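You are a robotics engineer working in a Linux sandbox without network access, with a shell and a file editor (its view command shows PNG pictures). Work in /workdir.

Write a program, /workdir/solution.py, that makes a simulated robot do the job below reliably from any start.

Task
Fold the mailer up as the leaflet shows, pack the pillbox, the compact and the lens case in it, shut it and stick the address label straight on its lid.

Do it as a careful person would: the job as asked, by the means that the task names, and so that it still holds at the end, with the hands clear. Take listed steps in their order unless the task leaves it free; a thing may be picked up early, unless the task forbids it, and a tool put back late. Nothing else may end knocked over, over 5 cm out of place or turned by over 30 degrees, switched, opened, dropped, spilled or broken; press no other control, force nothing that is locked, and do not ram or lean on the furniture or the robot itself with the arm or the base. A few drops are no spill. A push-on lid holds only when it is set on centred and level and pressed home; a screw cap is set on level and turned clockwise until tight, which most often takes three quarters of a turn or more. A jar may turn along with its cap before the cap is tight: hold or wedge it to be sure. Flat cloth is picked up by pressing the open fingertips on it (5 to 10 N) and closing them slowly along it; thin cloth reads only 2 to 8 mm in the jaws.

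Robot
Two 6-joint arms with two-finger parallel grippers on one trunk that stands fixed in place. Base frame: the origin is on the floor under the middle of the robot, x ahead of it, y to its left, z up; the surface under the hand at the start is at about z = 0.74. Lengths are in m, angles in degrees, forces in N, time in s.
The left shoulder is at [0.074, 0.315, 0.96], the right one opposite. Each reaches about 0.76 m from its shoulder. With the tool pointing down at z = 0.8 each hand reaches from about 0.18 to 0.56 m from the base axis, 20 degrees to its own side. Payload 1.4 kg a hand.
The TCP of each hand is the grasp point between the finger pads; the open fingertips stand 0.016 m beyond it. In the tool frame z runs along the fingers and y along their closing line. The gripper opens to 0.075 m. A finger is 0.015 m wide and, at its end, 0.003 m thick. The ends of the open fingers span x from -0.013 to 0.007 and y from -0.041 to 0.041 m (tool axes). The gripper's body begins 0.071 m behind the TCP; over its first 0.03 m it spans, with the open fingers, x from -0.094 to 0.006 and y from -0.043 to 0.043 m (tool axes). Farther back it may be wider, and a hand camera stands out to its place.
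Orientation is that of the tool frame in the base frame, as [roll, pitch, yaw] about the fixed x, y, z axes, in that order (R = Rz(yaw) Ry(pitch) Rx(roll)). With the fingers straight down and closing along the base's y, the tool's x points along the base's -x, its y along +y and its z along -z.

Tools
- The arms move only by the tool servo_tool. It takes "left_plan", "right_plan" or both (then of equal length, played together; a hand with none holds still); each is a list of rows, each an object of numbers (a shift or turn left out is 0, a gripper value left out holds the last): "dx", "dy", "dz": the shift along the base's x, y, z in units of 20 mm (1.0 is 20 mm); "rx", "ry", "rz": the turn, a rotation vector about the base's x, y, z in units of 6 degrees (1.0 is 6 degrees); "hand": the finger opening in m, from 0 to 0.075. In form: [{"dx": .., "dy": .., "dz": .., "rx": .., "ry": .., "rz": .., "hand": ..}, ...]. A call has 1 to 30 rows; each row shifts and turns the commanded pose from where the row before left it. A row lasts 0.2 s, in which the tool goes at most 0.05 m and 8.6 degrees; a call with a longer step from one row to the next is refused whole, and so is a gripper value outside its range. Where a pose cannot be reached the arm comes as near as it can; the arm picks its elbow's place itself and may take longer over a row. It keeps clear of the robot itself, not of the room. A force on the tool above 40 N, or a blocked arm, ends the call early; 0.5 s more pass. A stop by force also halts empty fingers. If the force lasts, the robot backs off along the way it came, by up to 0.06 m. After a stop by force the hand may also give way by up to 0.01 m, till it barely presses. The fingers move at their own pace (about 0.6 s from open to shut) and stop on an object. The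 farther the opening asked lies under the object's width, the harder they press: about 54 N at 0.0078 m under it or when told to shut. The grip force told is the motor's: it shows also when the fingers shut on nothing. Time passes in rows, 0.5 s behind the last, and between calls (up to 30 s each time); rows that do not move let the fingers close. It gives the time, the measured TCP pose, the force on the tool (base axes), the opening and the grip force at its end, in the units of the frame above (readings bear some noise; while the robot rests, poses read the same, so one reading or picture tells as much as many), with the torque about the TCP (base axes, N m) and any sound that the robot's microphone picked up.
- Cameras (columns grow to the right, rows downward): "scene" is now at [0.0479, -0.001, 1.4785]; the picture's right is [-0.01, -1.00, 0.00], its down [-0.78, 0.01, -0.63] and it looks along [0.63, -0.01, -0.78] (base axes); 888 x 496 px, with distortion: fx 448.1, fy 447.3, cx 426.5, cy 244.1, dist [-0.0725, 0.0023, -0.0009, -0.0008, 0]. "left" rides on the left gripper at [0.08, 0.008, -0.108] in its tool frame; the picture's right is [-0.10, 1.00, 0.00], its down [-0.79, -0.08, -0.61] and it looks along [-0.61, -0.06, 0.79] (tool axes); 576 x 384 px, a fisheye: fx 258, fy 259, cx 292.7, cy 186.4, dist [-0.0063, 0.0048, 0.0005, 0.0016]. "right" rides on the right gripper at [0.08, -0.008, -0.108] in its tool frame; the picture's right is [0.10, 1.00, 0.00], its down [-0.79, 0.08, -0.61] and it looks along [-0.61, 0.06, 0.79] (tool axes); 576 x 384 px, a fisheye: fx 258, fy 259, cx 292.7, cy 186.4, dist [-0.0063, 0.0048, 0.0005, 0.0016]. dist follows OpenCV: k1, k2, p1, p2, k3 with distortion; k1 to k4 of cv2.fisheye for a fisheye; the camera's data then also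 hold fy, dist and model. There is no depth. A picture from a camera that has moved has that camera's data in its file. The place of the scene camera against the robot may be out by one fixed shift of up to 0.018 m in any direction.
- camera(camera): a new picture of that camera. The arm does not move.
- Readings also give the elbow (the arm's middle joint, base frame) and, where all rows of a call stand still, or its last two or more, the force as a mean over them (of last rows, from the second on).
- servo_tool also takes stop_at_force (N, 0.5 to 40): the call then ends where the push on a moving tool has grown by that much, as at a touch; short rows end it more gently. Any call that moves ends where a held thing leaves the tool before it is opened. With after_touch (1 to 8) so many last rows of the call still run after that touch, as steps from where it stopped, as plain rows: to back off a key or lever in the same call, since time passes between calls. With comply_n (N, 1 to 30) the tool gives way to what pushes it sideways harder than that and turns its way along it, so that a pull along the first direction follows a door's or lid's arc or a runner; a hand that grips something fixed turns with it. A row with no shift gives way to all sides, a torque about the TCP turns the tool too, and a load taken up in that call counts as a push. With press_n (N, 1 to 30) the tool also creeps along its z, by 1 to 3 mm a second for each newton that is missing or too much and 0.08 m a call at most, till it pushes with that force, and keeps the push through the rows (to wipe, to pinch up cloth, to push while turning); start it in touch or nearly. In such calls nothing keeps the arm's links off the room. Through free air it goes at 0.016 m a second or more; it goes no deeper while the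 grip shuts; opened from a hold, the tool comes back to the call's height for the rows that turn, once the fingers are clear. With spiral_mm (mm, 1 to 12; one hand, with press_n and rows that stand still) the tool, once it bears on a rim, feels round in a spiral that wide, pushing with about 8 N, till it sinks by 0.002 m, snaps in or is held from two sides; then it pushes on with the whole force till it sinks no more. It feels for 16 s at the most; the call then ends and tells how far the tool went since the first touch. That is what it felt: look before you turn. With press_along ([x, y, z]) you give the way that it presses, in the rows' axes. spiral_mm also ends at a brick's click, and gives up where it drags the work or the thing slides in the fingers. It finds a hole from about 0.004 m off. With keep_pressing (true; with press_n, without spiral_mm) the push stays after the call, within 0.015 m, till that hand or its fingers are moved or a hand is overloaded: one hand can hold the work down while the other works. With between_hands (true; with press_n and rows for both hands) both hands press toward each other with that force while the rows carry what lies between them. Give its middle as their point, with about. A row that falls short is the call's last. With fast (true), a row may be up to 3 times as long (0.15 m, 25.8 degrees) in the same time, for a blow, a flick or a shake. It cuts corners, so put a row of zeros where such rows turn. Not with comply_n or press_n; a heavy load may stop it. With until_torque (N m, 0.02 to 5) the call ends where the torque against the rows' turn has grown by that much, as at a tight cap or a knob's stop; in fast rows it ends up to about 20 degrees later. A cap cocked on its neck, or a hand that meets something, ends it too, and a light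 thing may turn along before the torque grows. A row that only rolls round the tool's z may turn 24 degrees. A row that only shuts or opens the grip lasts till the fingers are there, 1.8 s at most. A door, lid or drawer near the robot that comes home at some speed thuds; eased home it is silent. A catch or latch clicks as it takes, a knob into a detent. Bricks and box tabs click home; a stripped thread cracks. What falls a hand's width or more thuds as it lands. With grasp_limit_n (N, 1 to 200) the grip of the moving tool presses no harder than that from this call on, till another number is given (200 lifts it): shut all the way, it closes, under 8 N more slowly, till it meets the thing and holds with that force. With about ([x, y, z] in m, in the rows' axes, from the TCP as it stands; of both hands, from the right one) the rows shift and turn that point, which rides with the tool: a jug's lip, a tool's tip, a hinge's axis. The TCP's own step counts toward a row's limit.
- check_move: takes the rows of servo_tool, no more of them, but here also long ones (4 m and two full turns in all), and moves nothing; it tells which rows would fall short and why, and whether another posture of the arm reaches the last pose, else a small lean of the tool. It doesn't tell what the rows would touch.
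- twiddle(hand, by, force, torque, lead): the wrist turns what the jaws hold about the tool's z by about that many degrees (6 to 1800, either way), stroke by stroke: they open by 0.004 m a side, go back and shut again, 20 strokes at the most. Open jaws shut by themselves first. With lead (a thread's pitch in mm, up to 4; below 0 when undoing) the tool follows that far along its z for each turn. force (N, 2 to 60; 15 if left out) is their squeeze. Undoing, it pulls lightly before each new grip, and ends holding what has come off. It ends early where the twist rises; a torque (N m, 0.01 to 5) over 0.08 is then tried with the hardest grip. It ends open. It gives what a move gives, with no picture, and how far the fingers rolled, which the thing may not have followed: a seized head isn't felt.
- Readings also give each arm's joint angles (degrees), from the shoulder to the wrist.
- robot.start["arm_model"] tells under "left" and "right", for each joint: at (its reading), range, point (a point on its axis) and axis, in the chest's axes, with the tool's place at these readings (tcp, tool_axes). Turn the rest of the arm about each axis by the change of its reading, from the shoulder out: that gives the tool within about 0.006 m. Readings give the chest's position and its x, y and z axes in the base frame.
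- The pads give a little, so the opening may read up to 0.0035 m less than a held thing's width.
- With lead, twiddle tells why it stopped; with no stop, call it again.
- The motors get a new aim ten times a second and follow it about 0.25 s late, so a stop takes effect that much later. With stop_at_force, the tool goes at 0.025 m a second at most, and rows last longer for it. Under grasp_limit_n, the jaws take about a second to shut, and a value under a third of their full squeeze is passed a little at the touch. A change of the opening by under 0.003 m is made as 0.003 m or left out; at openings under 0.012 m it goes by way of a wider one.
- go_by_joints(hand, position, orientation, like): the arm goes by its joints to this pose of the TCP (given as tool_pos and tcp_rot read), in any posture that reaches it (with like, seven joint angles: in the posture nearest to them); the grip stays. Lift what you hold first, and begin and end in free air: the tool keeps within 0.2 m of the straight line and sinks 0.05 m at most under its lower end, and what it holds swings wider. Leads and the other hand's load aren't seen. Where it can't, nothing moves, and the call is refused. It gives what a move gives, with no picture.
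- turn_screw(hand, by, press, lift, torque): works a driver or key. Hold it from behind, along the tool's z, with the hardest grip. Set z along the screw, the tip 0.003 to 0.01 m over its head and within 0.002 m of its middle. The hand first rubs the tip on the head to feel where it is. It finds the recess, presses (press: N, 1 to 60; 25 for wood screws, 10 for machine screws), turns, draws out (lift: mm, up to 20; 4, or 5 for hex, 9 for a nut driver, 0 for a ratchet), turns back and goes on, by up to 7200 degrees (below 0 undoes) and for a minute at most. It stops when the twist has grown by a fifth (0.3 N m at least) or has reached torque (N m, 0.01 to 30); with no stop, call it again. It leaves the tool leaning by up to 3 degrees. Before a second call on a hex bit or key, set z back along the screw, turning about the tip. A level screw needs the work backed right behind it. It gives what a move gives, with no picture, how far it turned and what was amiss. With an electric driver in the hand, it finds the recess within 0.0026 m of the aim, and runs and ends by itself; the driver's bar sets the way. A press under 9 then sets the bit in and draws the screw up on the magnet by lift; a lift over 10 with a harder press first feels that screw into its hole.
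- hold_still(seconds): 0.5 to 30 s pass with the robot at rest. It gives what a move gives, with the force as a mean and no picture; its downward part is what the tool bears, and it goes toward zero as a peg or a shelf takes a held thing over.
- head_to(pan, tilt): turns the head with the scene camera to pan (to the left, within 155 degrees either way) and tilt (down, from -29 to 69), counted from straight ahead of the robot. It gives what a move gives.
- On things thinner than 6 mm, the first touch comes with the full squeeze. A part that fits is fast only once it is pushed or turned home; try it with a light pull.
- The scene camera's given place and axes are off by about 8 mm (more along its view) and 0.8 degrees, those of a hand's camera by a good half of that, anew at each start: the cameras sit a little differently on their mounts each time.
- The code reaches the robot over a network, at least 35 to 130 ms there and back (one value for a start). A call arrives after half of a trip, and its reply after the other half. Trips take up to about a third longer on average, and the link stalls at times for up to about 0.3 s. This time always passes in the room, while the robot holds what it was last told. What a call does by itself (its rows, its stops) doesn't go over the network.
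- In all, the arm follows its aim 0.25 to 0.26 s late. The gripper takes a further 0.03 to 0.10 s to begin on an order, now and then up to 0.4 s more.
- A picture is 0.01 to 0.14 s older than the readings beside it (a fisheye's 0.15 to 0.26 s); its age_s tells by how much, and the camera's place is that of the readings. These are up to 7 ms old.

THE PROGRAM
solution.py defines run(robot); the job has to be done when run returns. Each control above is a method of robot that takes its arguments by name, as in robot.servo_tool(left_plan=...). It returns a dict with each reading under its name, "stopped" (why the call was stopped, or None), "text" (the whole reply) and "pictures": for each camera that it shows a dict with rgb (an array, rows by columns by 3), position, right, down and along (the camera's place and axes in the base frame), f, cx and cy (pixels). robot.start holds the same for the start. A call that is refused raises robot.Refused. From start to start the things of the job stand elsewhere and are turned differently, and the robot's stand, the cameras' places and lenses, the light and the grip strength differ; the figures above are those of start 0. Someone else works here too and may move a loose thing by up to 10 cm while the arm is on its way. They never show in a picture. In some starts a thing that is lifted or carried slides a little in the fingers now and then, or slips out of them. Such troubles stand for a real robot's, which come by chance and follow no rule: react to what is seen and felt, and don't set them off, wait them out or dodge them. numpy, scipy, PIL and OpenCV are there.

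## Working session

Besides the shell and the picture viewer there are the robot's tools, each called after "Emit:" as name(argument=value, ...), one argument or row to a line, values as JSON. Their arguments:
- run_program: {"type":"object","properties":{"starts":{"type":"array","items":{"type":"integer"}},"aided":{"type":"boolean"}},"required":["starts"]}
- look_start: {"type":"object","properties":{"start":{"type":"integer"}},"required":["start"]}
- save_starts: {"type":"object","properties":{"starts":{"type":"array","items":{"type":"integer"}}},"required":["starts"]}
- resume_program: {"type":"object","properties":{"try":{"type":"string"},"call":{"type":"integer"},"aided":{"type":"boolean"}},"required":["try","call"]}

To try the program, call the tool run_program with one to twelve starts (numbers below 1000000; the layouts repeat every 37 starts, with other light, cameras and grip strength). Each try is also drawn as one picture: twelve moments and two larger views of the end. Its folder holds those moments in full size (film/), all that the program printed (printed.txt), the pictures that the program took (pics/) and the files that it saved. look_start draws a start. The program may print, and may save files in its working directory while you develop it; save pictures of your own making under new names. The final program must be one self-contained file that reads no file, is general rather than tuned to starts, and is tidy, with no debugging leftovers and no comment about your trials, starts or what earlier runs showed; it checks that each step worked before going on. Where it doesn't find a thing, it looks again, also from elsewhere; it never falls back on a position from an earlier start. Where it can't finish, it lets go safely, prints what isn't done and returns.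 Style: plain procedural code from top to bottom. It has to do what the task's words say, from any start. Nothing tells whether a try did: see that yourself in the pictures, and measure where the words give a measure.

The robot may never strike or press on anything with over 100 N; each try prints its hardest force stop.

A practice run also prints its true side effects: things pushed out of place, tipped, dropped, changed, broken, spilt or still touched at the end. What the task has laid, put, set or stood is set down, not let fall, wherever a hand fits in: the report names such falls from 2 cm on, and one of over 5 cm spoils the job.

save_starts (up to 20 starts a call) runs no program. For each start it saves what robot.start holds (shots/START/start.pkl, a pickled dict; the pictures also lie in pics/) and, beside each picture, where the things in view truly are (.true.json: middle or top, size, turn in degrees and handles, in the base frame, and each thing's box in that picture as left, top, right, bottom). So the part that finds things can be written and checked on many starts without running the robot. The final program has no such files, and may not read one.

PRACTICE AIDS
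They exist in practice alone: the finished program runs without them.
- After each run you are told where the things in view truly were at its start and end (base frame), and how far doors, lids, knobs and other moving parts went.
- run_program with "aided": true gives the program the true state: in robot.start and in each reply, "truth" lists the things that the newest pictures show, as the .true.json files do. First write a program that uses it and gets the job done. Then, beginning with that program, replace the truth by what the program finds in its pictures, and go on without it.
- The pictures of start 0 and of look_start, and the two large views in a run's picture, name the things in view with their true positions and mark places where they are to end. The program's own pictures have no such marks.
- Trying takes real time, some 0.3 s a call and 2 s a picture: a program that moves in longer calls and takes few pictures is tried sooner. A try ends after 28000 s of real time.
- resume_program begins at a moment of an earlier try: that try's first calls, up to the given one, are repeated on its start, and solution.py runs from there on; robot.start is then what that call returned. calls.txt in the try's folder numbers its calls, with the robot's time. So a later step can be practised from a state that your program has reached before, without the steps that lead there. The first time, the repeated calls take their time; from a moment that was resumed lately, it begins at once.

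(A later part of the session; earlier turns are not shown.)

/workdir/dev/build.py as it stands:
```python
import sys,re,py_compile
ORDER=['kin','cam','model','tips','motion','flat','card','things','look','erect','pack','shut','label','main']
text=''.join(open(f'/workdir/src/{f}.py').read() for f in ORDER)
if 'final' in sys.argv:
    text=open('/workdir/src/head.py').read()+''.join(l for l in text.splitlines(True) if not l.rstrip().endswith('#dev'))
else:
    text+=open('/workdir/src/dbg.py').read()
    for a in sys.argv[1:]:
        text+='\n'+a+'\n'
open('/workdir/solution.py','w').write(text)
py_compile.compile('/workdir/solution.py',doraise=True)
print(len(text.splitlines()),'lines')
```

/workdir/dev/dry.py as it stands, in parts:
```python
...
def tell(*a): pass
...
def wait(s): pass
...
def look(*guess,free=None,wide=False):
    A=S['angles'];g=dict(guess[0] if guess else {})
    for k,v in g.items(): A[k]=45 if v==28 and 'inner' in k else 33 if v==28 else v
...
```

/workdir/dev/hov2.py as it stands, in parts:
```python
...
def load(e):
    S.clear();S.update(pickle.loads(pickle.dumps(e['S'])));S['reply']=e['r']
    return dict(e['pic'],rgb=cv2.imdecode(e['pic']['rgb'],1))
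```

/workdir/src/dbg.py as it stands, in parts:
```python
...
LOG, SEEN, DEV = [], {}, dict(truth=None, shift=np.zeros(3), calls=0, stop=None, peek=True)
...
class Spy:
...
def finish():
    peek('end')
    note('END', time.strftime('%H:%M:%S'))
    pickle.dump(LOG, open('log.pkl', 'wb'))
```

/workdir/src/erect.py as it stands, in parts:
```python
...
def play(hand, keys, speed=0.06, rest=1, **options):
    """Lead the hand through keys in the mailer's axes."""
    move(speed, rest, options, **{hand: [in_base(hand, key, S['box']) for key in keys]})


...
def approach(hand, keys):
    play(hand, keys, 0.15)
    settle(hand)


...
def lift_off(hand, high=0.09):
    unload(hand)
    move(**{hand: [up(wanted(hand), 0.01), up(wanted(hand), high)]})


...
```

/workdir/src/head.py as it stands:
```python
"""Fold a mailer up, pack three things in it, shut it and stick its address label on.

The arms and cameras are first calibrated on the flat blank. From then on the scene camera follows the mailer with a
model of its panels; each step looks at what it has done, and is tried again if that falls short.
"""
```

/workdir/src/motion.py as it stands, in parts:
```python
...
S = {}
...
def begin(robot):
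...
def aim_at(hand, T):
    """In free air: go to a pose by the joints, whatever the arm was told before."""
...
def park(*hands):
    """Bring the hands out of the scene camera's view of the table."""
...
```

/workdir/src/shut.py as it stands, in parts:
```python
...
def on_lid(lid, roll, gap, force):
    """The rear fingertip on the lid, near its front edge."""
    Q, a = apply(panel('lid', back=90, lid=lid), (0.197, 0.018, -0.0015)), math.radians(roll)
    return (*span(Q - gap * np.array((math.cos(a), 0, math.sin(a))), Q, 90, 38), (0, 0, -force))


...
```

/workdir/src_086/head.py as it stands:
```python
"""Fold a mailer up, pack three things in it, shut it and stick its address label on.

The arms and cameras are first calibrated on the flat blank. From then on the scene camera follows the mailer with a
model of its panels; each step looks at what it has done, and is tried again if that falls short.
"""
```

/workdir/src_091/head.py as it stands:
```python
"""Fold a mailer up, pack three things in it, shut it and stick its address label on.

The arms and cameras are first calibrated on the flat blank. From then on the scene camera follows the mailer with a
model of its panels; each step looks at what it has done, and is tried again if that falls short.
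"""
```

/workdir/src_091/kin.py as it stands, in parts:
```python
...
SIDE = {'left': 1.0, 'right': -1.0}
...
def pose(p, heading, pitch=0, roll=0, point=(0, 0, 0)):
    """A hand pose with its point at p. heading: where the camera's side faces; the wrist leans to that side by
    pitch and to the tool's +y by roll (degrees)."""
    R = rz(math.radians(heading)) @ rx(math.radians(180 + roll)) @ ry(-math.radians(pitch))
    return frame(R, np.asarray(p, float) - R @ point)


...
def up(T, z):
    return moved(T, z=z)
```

View /tmp/a.png

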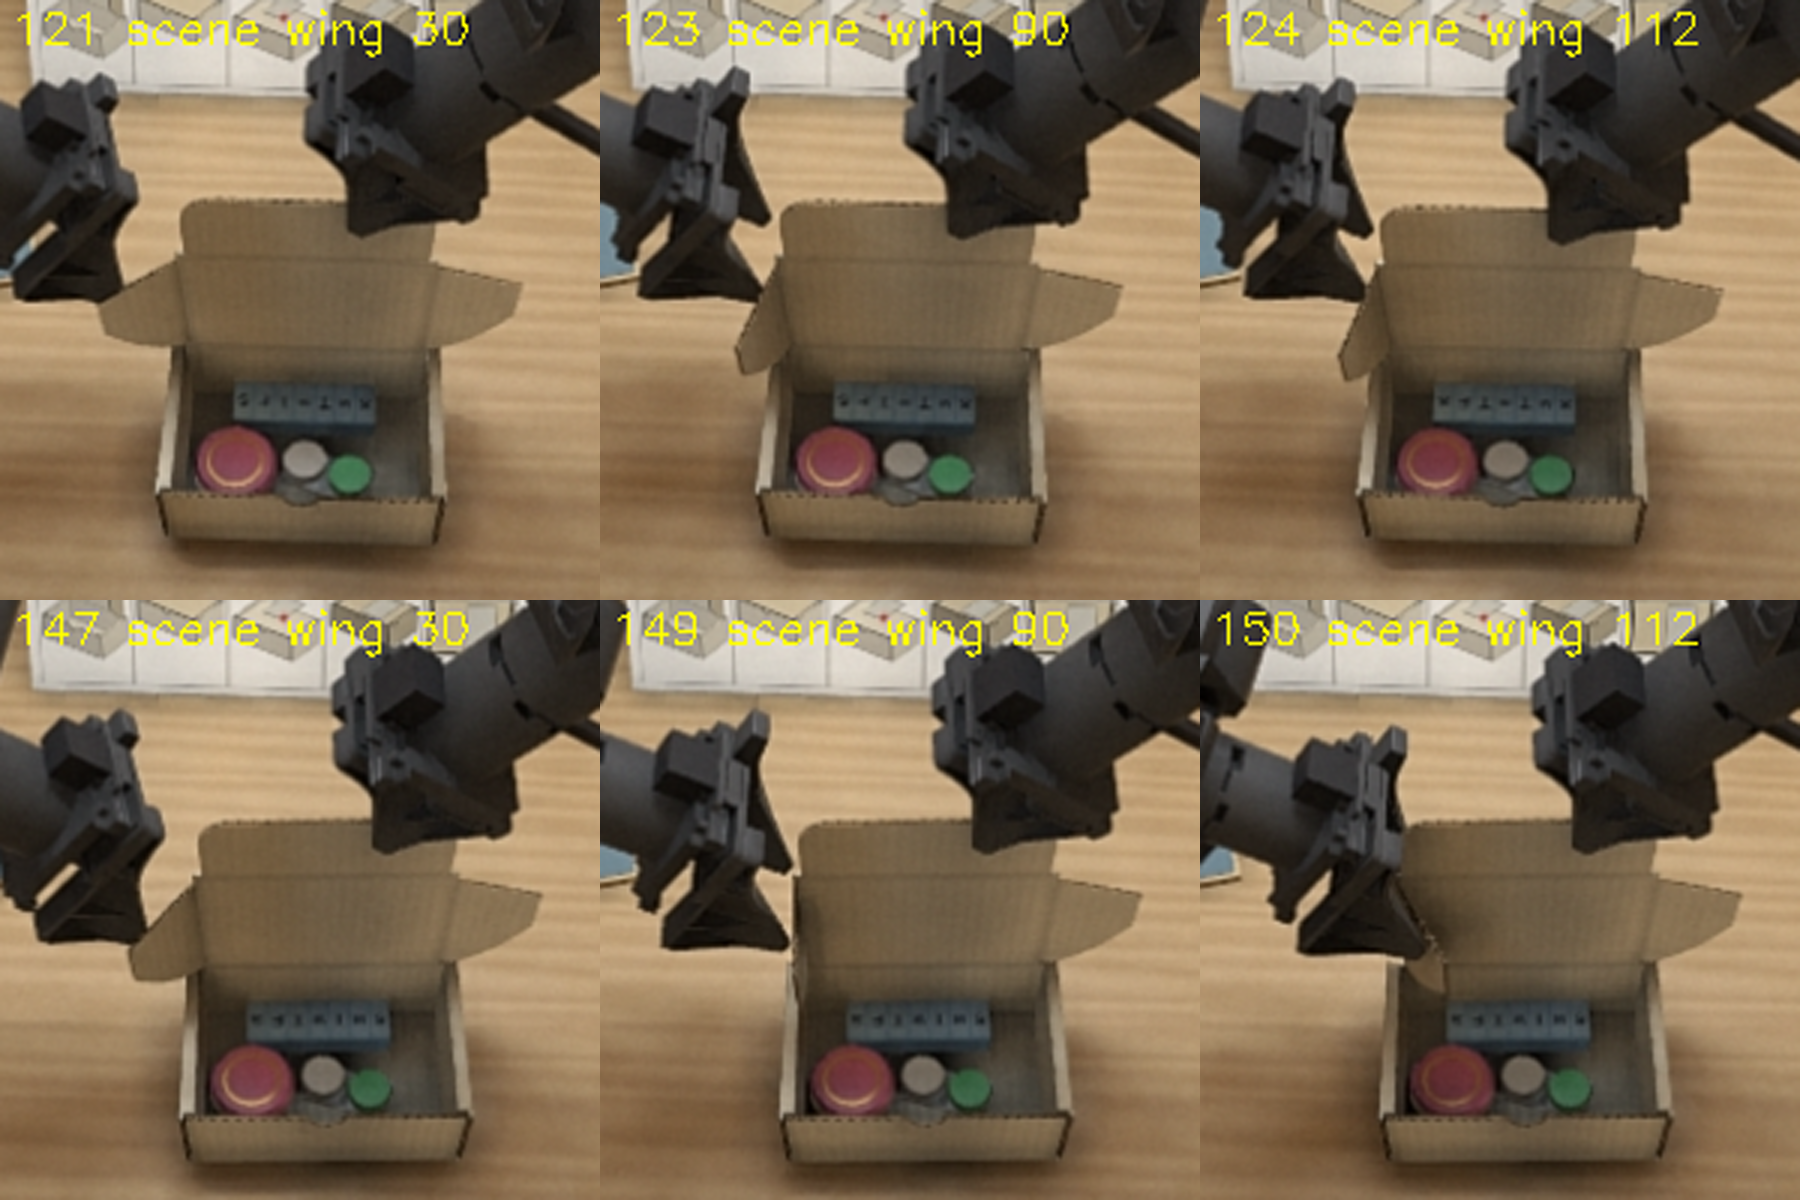

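```bash
cd /workdir; cat > /tmp/x.py <<'E'
def run(robot):
    begin(robot)
    name, old, dev, seen, t, pos = pickle.load(open('/workdir/runs/098_start142/state_660.pkl', 'rb'))
    S['robot'] = Spy(robot); S.update(old); DEV.update(shift=dev['shift'], calls=722)
    for hand in SIDE: aim_at(hand, pose((0.3, 0.4 * SIDE[hand], 1.03), 180, 25))
    look({'lid': 82, 'tuck': 95}, free={'lid': (60, 93)})
    hand = 'right'
    DEV['show'] = ['lid', 'tuck', 'left wing']
    for dwell, f in ((0.5, 12), (5, 12), (20, 12), (0.5, 22)):
        T, gap, _ = on_lid(S['angles']['lid'], 0, 0.06, 0)
        approach(hand, [(up(T, 0.06), gap), up(T, 0.01)])
        play(hand, [on_lid(90, 0, 0.06, 3), on_lid(90, 0, 0.06, f)], 0.05, 2)
        wait(dwell)
        tell('pressed %s %s' % (dwell, f), hand, 'scene')
        lift_off(hand, 0.05)
        tell('off', hand, 'scene')
        wait(10)
        tell('later', hand, 'scene')
        park(hand)
        look(free={'lid': (60, 93)})
    finish()
E
python3 dev/build.py "$(cat /tmp/x.py)"
```

```text
2253 lines
```

Emit:
resume_program(
  try="098_start142",
  call=722,
  aided=true,
)

```text
start 142: the program ran to its end; ended at 1332 s after 58 calls; force stops 0; side effects: none; picture: runs/099_start142/film.png
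truly, at the start (base frame, m): mailer middle [0.465, 0.058, 0.741], turned -97.0 degrees; pillbox middle [0.518, 0.384, 0.759], turned -143.0 degrees; mailer inside top [0.469, 0.057, 0.743], turned -97.0 degrees; compact middle [0.469, 0.448, 0.758], turned -143.0 degrees; lens case middle [0.421, 0.512, 0.758], turned -143.0 degrees; address label middle [0.428, -0.319, 0.815], turned -108.0 degrees; label feeder middle [0.464, -0.33, 0.777], turned -108.0 degrees; mailer right inner wall middle [0.441, -0.13, 0.741], turned to 0.0 degrees (shut 90.0, open 0.0); lost property board middle [0.466, 0.452, 0.745], turned -143.0 degrees; mailer right wall top middle [0.445, -0.096, 0.741], turned to 0.0 degrees (shut 90.0, open 0.0); mailer right front ear middle [0.365, -0.041, 0.741], turned to -0.0 degrees (shut 90.0, open 0.0); mailer right outer wall middle [0.45, -0.062, 0.741], turned to -0.0 degrees (shut 90.0, open 0.0); mailer right back ear middle [0.537, -0.062, 0.741], turned to 0.0 degrees (shut 90.0, open 0.0)
truly, at the end (base frame, m): mailer middle [0.418, 0.044, 0.741], turned -91.0 degrees; pillbox middle [0.453, 0.037, 0.752], turned 85.0 degrees; mailer inside top [0.422, 0.044, 0.743], turned -91.0 degrees; compact middle [0.413, 0.074, 0.751], turned -128.0 degrees; lens case middle [0.404, 0.014, 0.751], turned 90.0 degrees; address label middle [0.428, -0.319, 0.815], turned -108.0 degrees; label feeder middle [0.464, -0.33, 0.777], turned -108.0 degrees; lost property board middle [0.466, 0.452, 0.745], turned -143.0 degrees; mailer left wall top middle [0.42, 0.129, 0.805], turned to 87.3 degrees (shut 90.0, open 0.0); mailer left front ear middle [0.388, 0.13, 0.772], turned to 89.5 degrees (shut 90.0, open 0.0); mailer left outer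 wall middle [0.42, 0.132, 0.773], turned to 89.6 degrees (shut 90.0, open 0.0); mailer left inner wall middle [0.42, 0.125, 0.774], turned to 92.0 degrees (shut 90.0, open 0.0); mailer left lid wing middle [0.421, 0.119, 0.779], turned to 94.9 degrees (shut 90.0, open 0.0); mailer left back ear middle [0.451, 0.128, 0.771], turned to 89.5 degrees (shut 90.0, open 0.0)
truly, parts that move: mailer right inner wall turns from 90 (shut) to 0 (open) degrees: 0 at the start, -0.2 to 132.7 on the way, 94.7 at the end; mailer right wall top turns from 90 (shut) to 0 (open) degrees: 0 at the start, -0.1 to 87.1 on the way, 84.6 at the end; mailer right front ear turns from 90 (shut) to 0 (open) degrees: -0 at the start, -76.6 to 167.3 on the way, 89.5 at the end; mailer right outer wall turns from 90 (shut) to 0 (open) degrees: -0 at the start, -2.9 to 90.4 on the way, 89.6 at the end; mailer right back ear turns from 90 (shut) to 0 (open) degrees: 0 at the start, -0.1 to 164.2 on the way, 89.5 at the end; mailer left front ear turns from 90 (shut) to 0 (open) degrees: -0 at the start, -76.6 to 164.4 on the way, 89.5 at the end; mailer left inner wall turns from 90 (shut) to 0 (open) degrees: 0 at the start, 0 to 134.3 on the way, 92 at the end; mailer left wall top turns from 90 (shut) to 0 (open) degrees: 0 at the start, -0.1 to 88.5 on the way, 87.3 at the end
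```

```bash
cd /workdir; sed -E 's/rot \[[^]]*\]//' runs/099*/log.txt | cut -c1-150
```

```text
725/1193   pic 0 scene  | lt=87 lfe=90 lw=95 lo=90 li=92 lbe=90 tuck=97 lid=81 box 419 45 -1 tilt 0
725/1193 look 0 q 0.52 err [-0.5 -0. ] -1 lid=83(81)
732/1204 >> 1 pressed 0.5 12 right at [-54.6 -17.9  63.8] off [-3.6 -3.8 -3.7]  Fz 15.7 g 0.0607 0.1 [91.5, 88.1, None]
734/1206 >> 2 off right at [-51.3 -15.9 115.6] off [-0.3 -1.8 -2. ]  Fz -4.8 g 0.0611 0.2 [81.4, 97.1, 95.0]
736/1217 >> 3 later right at [-51.6 -16.  116.9] off [-0.6 -1.9 -0.7]  Fz -3.5 g 0.0611 0.1 [81.4, 97.1, 95.0]
738/1220 look 4 q 0.53 err [-0.5 -0. ] -1 lid=83(81)
746/1237 >> 5 pressed 5 12 right at [-56.5 -17.9  64.2] off [-5.5 -3.9 -3.4]  Fz 14.1 g 0.0607 0.1 [91.5, 88.1, None]
748/1239 >> 6 off right at [-53.3 -13.6 122.4] off [-2.3  0.5  4.9]  Fz -4.0 g 0.0611 0.0 [89.2, 90.4, 95.0]
750/1250 >> 7 later right at [-53.4 -12.6 124.1] off [-2.4  1.5  6.6]  Fz -4.5 g 0.0611 0.1 [89.2, 90.4, 95.0]
752/1254 look 8 q 0.56 err [-1.   0.5] -0 lid=88()
760/1286 >> 9 pressed 20 12 right at [-54.8 -17.   63.9] off [-3.8 -3.  -3.7]  Fz 17.7 g 0.0607 0.1 [91.5, 88.1, 94.9]
762/1288 >> 10 off right at [-48.3 -11.2 128.2] off [ 2.7  2.9 10.6]  Fz -4.5 g 0.0611 0.1 [90.3, 89.3, 94.9]
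764/1299 >> 11 later right at [-48.7 -10.6 129.7] off [ 2.3  3.5 12.1]  Fz -3.5 g 0.0611 0.0 [90.3, 89.3, 94.9]
766/1303 look 12 q 0.57 err [-1.2  0.5] -0 lid=89()
773/1314 >> 13 pressed 0.5 22 right at [-61.3 -21.6  56.6] off [-10.3  -7.5 -11. ]  Fz 26.2 g 0.0607 0.0 [91.5, 88.6, None]
775/1316 >> 14 off right at [-47.5 -10.4 129.4] off [ 3.5  3.6 11.8]  Fz -5.4 g 0.0611 0.0 [91.4, 88.2, 94.9]
777/1327 >> 15 later right at [-48.1  -9.9 131.3] off [ 2.9  4.1 13.7]  Fz -4.0 g 0.0611 0.1 [91.4, 88.2, 94.9]
779/1331 look 16 q 0.55 err [-2.2 -0.3] -0 lid=89()
780/1331   pic 17 scene end |
780/1331 END 08:54:09
```

```bash
cd /workdir && wc -l src/*.py && cat src/shut.py
```

```text
   53 src/cam.py
  140 src/card.py
  152 src/dbg.py
  526 src/erect.py
   72 src/flat.py
    5 src/head.py
  144 src/kin.py
  145 src/label.py
  147 src/look.py
   78 src/main.py
   78 src/model.py
  288 src/motion.py
  141 src/pack.py
  138 src/shut.py
  102 src/things.py
   27 src/tips.py
 2236 total


def on_tuck(tuck=8, force=0, twist=0, lid=0):
    """The hand on the upright tuck flap, pressing the mailer down through the lid and twisting the flap."""
    F = panel('tuck', back=90, lid=lid, tuck=tuck)
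    T = F @ inv(panel('tuck', back=90)) @ pose((0.0565, 0.03, 0.2015), 90, 40, 0, PADS)
    push = np.array((3 * twist, 0, -force))
    return T, None, np.r_[push, np.cross(apply(F, (0.229, 0.03, 0)) - apply(T, (0, 0, -TIP)), push) - (0, twist, 0)]


def take_tuck(hand):
    """Grip the tuck flap from the side, and hold the lid upright by it."""
    T = on_tuck(max(S['angles'].get('tuck', 0), 3), lid=S['angles']['lid'])[0]
    approach(hand, [(moved(T, -0.03, 0.15, 0.02), 0.06), moved(T, 0, 0.07, 0.015)])
    play(hand, [T])
    settle(hand, tries=2)
    play(hand, [(None, 0.012)], rest=2)
    clamp(hand, 'the tuck flap')
    play(hand, [on_tuck(force=5), on_tuck(force=10)])
    S['angles'].update(lid=0, tuck=0)
    with contextlib.suppress(Failed):
        look()


def drop_tuck(hand):
    relax(hand, 0.03)
    T = local(hand)
    play(hand, [moved(T, 0, 0.07, 0.015), moved(T, -0.05, 0.2, 0)], 0.15)


def on_wing(wing, heading, pitch, room, force=0.0, off=0.0015):
    """One fingertip on the lid's wing, and the other behind the lid with some room."""
    F = panel('wing', back=90, wing=wing)
    P = apply(F, (0.1915, 0.117, -off))
    gap = 0.058 + room - P[0]
    return pose(P, heading, pitch, 0, (-0.002, -gap / 2, 0)), gap, F[:3, 2] * force


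def fold_wing(hand):
    """Bend the lid's wing in and pinch it against the lid, while the other hand holds the lid by the tuck flap."""
    name, other = hand + ' wing', OTHER[hand]
    put_back()
    take_tuck(other)
    T, gap, _ = on_wing(0, 110, 36, 0.06, off=0.018)
    approach(hand, [(moved(T, -0.03, 0.07, 0.07), gap), moved(T, 0, 0.03, 0.03), T])
    DEV['show'] = [name, 'lid', 'tuck']  #dev
    for row in ((5, 110, 38, 0.04, 1.5), (30, 105, 44, 0.026, 2.5), (60, 98, 50, 0.018, 3), (90, 90, 56, 0.013, 3),
                (112, 90, 56, 0.007, 3), (132, 90, 56, 0.003, 2), (148, 90, 56, 0, 1), (161, 90, 56, 0, 0)):
        key = on_wing(*row)
        brace = None, None, key[2] * (-0.45, 0.8, 0) + (0, 0, -12)
        move(0.06, **{hand: in_base(hand, key, S['box']), other: in_base(other, brace, S['box'])})
        make_up(hand, 0.5)
        tell('wing %d' % row[0], hand, 'scene')  #dev
    stay(hand, 8)
    tell('pinched', hand, 'scene')  #dev
    DEV['show'] = None  #dev
    unload(hand)
    T = on_wing(75, 95, 52, 0.018, off=0.008)[0]
    play(hand, [on_wing(140, 90, 56, 0.006), on_wing(110, 90, 56, 0.01), (T, 0.055), moved(T, -0.02, 0.06, 0.05)], 0.08)
    drop_tuck(other)
    park('left', 'right')
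    look({name: 87}, free={name: (-10, 125), 'lid': (-15, 15), 'tuck': (-20, 20)})
    if S['angles'][name] < 81:
        raise Failed('a wing does not stay in')


def over_tuck(lid, tuck, along, push=NO_PUSH, lift=0.0):
    """One fingertip on the tuck flap, along from its crease, and the other behind the lid."""
    F, G = panel('tuck', back=90, lid=lid, tuck=tuck), panel('lid', back=90, lid=lid)
    P, O = apply(F, (0.229 + along, 0.018, -0.0015 - lift)), apply(G, (0.229, 0.018, -0.0015 - 0.011 * (tuck < 115)))
    roll = math.radians(max(0, lid - 35))
    line = np.array((math.cos(roll), 0, math.sin(roll)))
    T, gap = span(P, P + line * ((O - P) @ G[:3, 2] / (line @ G[:3, 2])), 90, 38)
    return T, 0.034 if lid > 5 else gap, push


def on_lid(lid, roll, gap, force):
    """The rear fingertip on the lid, near its front edge."""
    Q, a = apply(panel('lid', back=90, lid=lid), (0.197, 0.018, -0.0015)), math.radians(roll)
    return (*span(Q - gap * np.array((math.cos(a), 0, math.sin(a))), Q, 90, 38), (0, 0, -force))


def hold_edge(hand):
    """Hold the mailer down by the outer edge of a side wall, with one fingertip on its top and one against its face."""
    T = pose((0, 0.0837, LID_TOP), 180, 12, 50, (0.002, -0.0045, 0))
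    approach(hand, [(moved(T, -0.03, 0.06, 0.06), 0.009), moved(T, 0, 0.016, 0.005)])
    play(hand, [(moved(T, 0, -0.001, 0.003), None, (0, -0.5, 0)), (T, None, (0, -1, -6)), (None, None, (0, -2, -14))], 0.03)


def leave_edge(hand):
    unload(hand)
    T = local(hand)
    play(hand, [moved(T, 0, 0.012, 0.006), moved(T, -0.03, 0.09, 0.06)], 0.1)


def shut(hand='right'):
    """One hand twists the tuck flap forward, then holds the mailer. The other takes the flap over, keeps it bent
    while it swings the lid down until the flap is behind the front wall, and presses the lid home."""
    other = OTHER[hand]
    if S['angles']['lid'] < 20:
        put_back()
    take_tuck(other)
    strain(other, [on_tuck(tuck, 6, twist) for tuck, twist in ((16, 0.15), (30, 0.17), (45, 0.14), (62, 0.12), (78, 0.12))], gain=0.5)
    peek('twisted')  #dev
    T, gap, _ = over_tuck(0, 78, 0.047, lift=0.012)
    approach(hand, [(moved(T, -0.03, 0.12, 0.02), gap), moved(T, 0, 0.02, 0.015), T])
    play(hand, [over_tuck(0, 80, 0.047, (0.35, 0, -2))], 0.03, 2)
    relax(other, 0.025)
    play(other, [local(other) @ frame(None, (0, 0, -0.06)), pose((-0.06, 0.16, 0.16), 160, 20, 35)], 0.12)
    DEV['show'] = ['lid', 'tuck', 'left wing']  #dev
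    tell('handed', hand, other)  #dev
    hold_edge(other)
    tell('edge', other)  #dev
    strain(hand, [over_tuck(0, 95, 0.044, (0, 0, -2.5))], 0.05, 0.4)
    tell('bend 95', hand, other)  #dev
    for force in (2.5, 3.5, 4.5, 6):
        strain(hand, [over_tuck(0, 112, 0.04, (0.15 * force, 0, -force))], 0.05, 0.4)
        tell('bend 112', hand, other)  #dev
        if local(hand)[2, 3] < 0.167:
            break
    else:
        raise Failed('the tuck flap would not bend')
    swing = ((2, 120, 0.036, (-0.5, 0, -4)), (14, 122, 0.034, (-1.8, 0, -6)), (27, 122, 0.034, (-0.8, 0, -7)), (40, 123, 0.035, (0.7, 0, -6)),
             (52, 124, 0.035, (1.6, 0, -4.5)), (62, 124, 0.033, (1.4, 0, -3.7)), (69, 122, 0.03, (0.7, 0, -3.2)))
    for row in swing:
        strain(hand, [over_tuck(*row)], 0.05, 0.4)
        tell('swing %d %d' % row[:2], hand, other)  #dev
    for row in ((72, 20, 0.036, 4), (75, 6, 0.042, 5), (81, 0, 0.055, 7), (88, 0, 0.06, 10)):
        strain(hand, [on_lid(*row)], 0.05, 0.3)
        tell('in %d' % row[0], hand, other)  #dev
    leave_edge(other)
    play(hand, [on_lid(90, 0, 0.06, 20)], 0.05, 4)
    DEV['show'] = None  #dev
    lift_off(hand)
    park('left', 'right')
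    look({'lid': 90, 'tuck': 90}, {'lid': 55, 'tuck': 42}, free={'lid': (-15, 93), 'tuck': (-20, 100)})
    if S['angles']['lid'] < 86:
        raise Failed('the lid does not stay shut')
```

```bash
cd /workdir && cat src/pack.py && cat src/main.py
```

```text
# For each thing: its length and width, its place in the mailer, and the hand's heading there with its roll on
# the way in and at the floor.
PACKING = {'pillbox': (0.098, 0.032, (0.022, 0.0), 90, -14, -14), 'compact': (0.056, 0.056, (-0.008, 0.03), 180, -6, -6),
           'lens case': (0.062, 0.03, (-0.012, -0.031), 90, -10, -2)}
PADS = (0.002, 0, 0)


def in_mailer(T):
    return outside(T[:3, 3], S['box'], 0.113, 0.16) < 0


def sticks_out(name, T):
    """How far a packed thing reaches into the room that the wings and the tuck flap need."""
    length, breadth = PACKING[name][:2]
    r = 0.005 if name == 'pillbox' else breadth / 2
    x, y, _ = apply(inv(S['box']) @ T, [(*p, 0) for p in oblong(0, length - 2 * r, breadth - 2 * r)]).T
    return max(np.abs(y).max() + r - 0.073, -x.min() + r - 0.05)


def best_grip(name, T, others):
    """The hand's pose on a thing, the breadth that it takes, its pitch, and whether it can go into the mailer so."""
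    length, breadth = PACKING[name][:2]
    base = T[2, 3] - STANDS[name][0]
    turns = {'pillbox': (0, 180), 'lens case': (0, 90, 180, 270), 'compact': range(0, 360, 15)}[name]
    found = []
    for turn, pitch, roll in itertools.product(turns, (26, 20, 32, 38, 42), (0, 4, -4, 8, -8, 13, -13)):
        lengthwise = name == 'lens case' and turn % 180 > 0
        size = length if lengthwise else breadth
        half = min(size + 0.024, WIDE) / 2
        G = pose((*T[:2, 3], base + 0.0045 + 0.7 * half * abs(math.sin(math.radians(roll)))), yaw_of(T) + turn, pitch, roll, PADS)
        fingers = apply(G, list(itertools.product((-0.012, 0.007), (-half - 0.008, half + 0.008), (0,))))
        free = min([outside(fingers, P, *PACKING[other][:2]) for other, P in others.items()] + [0.01])
        direct = pitch <= 32 and abs(roll) <= 4 and not lengthwise
        cost = abs(pitch - 26) / 12 + abs(roll) / 6 + 2 * (not direct) - 200 * free + abs((yaw_of(T) + turn) % 360 - 170) / 150
        if reach_margin('left', [G, up(G, 0.06)]) > 0.04:
            found.append((cost, G, size, pitch, direct))
    if not found:
        raise Failed('the %s is out of reach' % name)
    return min(found, key=lambda grip: grip[0])[1:]


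def holding(size):
    return size - 0.007 < width('left') < size + 0.005


def pick_up(name, T, others):
    """Take a thing with the left hand. Gives the grip's figures."""
    G, size, _, _ = best_grip(name, T, others)
    opening = min(size + 0.024, WIDE)
    over = max((moved(G, -back, 0, 0.13) for back in (0, 0.03, 0.06)), key=lambda P: min(reach_margin('left', [P]), 0.1))
    move(0.18, left=[(over, opening), up(G, 0.05)])
    settle('left', within=0.002, tries=2)
    seen, sure = locate(picture('left'), eye_of('left'), name, T[:2, 3], 0.03, ' close by', yaw_of(T))
    note('hover', name, '%.2f' % sure, (seen - T)[:3, 3] * 1000, '%.1f' % yaw_of(inv(T) @ seen))  #dev
    if sure < 1 or np.linalg.norm(seen[:2, 3] - T[:2, 3]) > 0.025:
        raise Failed('the %s was moved' % name)
    G, size, pitch, direct = best_grip(name, seen, others)
    move(left=[(up(G, 0.05), min(size + 0.024, WIDE)), up(G, 0.022)])
    settle('left')
    move(0.05, left=G)
    stay('left', 2, 0.0, grasp_limit_n=15)
    note('gripped', name, width('left'), pitch, direct)  #dev
    if not holding(size):
        raise Failed('the %s was missed' % name)
    S['load'] = inv(G) @ up(seen, -STANDS[name][0])
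    move(left=up(G, 0.04))
    return size, pitch, direct


def let_go(opening):
    """Press what the left hand holds lightly on what is under it, and open."""
    move(0.04, left=(wanted('left'), None, (0, 0, -2)))
    move(rest=2, options=dict(grasp_limit_n=200), left=(None, min(opening, WIDE), NO_PUSH))
    S['load'] = None


def set_aside():
    """Set what the left hand holds down on the table beside the mailer, lying as it is easiest to take."""
    def grip(turn):
        return S['box'] @ frame(rz(math.radians(turn)), (-0.02, 0.17, TABLE - FLOOR)) @ inv(S['load'])

    G = min((grip(turn) for turn in (0, 180)), key=lambda G: abs(yaw_of(G) % 360 - 135))
    move(0.1, left=[up(G, 0.045), up(G, 0.02)])
    settle('left')
    move(0.04, left=G)
    let_go(width('left') + 0.016)
    lift_off('left')


def put_in(name, size, pitch):
    length, _, (x, y), heading, roll_in, roll = PACKING[name]
    tilt = math.radians(max(pitch - 28, 0))

    def at(z, roll, x=x, y=y):
        return pose((x, y, 0.0065 + z + length / 2 * tilt), heading, min(pitch, 28), roll, PADS)

    play('left', [pose((-0.03, 0.175, 0.05), 160, pitch, 0, PADS), pose((-0.03, 0.16, 0.088), 150, pitch, 0, PADS), at(0.08, roll_in)], 0.1)
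    if holding(size) and has_moved():
        play('left', [at(0.08, roll_in)], 0.1)
    if not holding(size):
        S['load'] = None
        raise Failed('the %s has slipped from the fingers' % name)
    play('left', [at(0.05, roll_in), at(0.02, (roll_in + roll) / 2)], 0.08)
    settle('left')
    peek('held', 'left')  #dev
    for slack in (0.006, 0.011, 0.016):
        play('left', [at(0, roll)], 0.04)
        let_go(size + slack)
        play('left', [at(0.02, (roll_in + roll) / 2), at(0.045, roll_in)], 0.1, 2)
        stay('left', 2, 0.0, grasp_limit_n=15)
        note('empty', width('left'))  #dev
        if width('left') < 0.005:
            break
    else:
        raise Failed('the %s stays in the fingers' % name)
    if name == 'pillbox':
        play('left', [at(0.035, 0, -0.024), at(0.002, 0, -0.024), at(0.002, -4, -0.004), (at(0.002, -13, 0.018), None, (1, 0, 0)),
                      (at(0.014, -5, 0.0), None, NO_PUSH), at(0.045, 0, 0.0)])
    play('left', [up(local('left'), 0.055), pose((-0.04, 0.17, 0.13), 140, 20)], 0.12, grasp_limit_n=200)


def pack(name):
    """Put a thing into the mailer. One that can only be taken awkwardly is first set down nearer."""
    for _ in range(4):
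        park('left')
        look(free={'lid': (-15, 15)})
        put_back()
        T, sure = find(picture('scene'), S['scene'], name, TABLE + CARD, S['box'][:2, 3], 0.06, ' in the mailer')
        if sure > 1 and in_mailer(T):
            note('packed', name, '%.2f' % sure, (inv(S['box']) @ T)[:2, 3] * 1000, yaw_of(inv(S['box']) @ T), 'out %.1f' % (sticks_out(name, T) * 1000))  #dev
            return
        later = list(PACKING)[list(PACKING).index(name) + 1:]
        spot('left', 'board', name, *later)
        size, pitch, direct = pick_up(name, S[name], {other: S[other] for other in later})
        if direct:
            put_in(name, size, pitch)
        else:
            set_aside()
    raise Failed('the %s is not in the mailer' % name)


def back_off(hand):
    """Open the hand and take it up and away; where the robot's body or the other arm is in the way, first aside."""
    for aside in ((0, 0, 0), (0.03, 0, 0.015), (0, 0.03 * SIDE[hand], 0.015)):
        relax(hand, min(width(hand) + 0.02, WIDE))
        T = moved(wanted(hand), *aside)
        rise = np.clip(0.95 - T[2, 3], 0.04, 0.11)
        ways = [up(T, rise), moved(T, -0.03, 0, rise), T @ frame(None, (0, 0, -rise))]
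        with contextlib.suppress(Failed):
            move(0.18, 0, **{hand: T})
            move(0.08, **{hand: max(ways, key=lambda way: min(reach_margin(hand, [blend(T, way, 0.5), way]), 0.02))})
            aim_at(hand, wanted(hand))
            return park(hand)
    raise Failed('the %s hand is stuck' % hand)


def retreat():
    """Let go safely of whatever is held, and bring both hands back, the higher one first."""
    hands = sorted(SIDE, key=lambda hand: -where(hand)[2, 3])
    moves = [set_aside] * (S.get('load') is not None) + [partial(back_off, hand) for hand in hands]
    for _ in range(2):
        for act in moves[:]:
            with contextlib.suppress(Failed, S['robot'].Refused):
                act()
                moves.remove(act)


def attempt(step, free=None, tries=5):
    """Do a step. Where it fails, stand back, look at how the mailer and its free flaps are now, and try again."""
    for left in range(tries, 0, -1):
        try:
            return step()
        except (Failed, S['robot'].Refused) as trouble:
            note('TROUBLE', trouble)  #dev
            peek('trouble')  #dev
            retreat()
            if left == 1:
                raise
            if free is not None:
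                look(free=free)


def job():
    """The steps in their order: what each is, how it is done, and which flaps it may leave anywhere within a range."""
    walls = {'front': (-3, 115), 'back': (-3, 95)}
    steps = [('finding the blank', get_bearings, None), ('finding the board and the feeder', find_stands, {}),
             ('laying the blank square', lay_square, {}), ('raising the back wall', fold_back, walls), ('raising the front wall', fold_front, walls)]
    for hand in ('right', 'left'):
        name = hand + ' inner'
        steps.append(('lifting the %s side' % hand, partial(pry_up, hand, INNER, name, 32), {name: (-3, 75)}))
    for hand in ('left', 'right'):
        ears = {'%s %s ear' % (hand, wall): (-60, 120) for wall in walls}
        steps.append(('folding the %s ears in' % hand, partial(fold_ears, hand), {**walls, **ears}))
    for hand, step in (('right', fold_first_side), ('left', fold_second_side)):
        side = {hand + ' outer': (-3, 93), hand + ' inner': (0, 100)}
        steps.append(('locking the %s side wall' % hand, partial(lock_side, hand, step), {**side, **walls}))
    steps += [('packing the ' + name, partial(pack, name), {}) for name in PACKING]
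    lid = {'lid': (-15, 93), 'tuck': (-20, 100)}
    steps += [('folding the %s wing in' % hand, partial(fold_wing, hand), lid) for hand in SIDE]
    return steps + [('shutting the lid', shut, lid), ('sticking the label on', stick_label, {})]


def run(robot):
    begin(robot)
    steps = job()
    steps = resume(robot, steps)  #dev
    for k, (name, step, free) in enumerate(steps):
        checkpoint(name)  #dev
        try:
            attempt(step, free)
        except (Failed, robot.Refused) as trouble:
            print('Stopped at %s: %s.' % (name, trouble))
            print('Not done: %s.' % ', '.join(name for name, _, _ in steps[k:]))
            finish()  #dev
            return
    finish()  #dev
    print('The mailer is packed, shut and labelled.')
```

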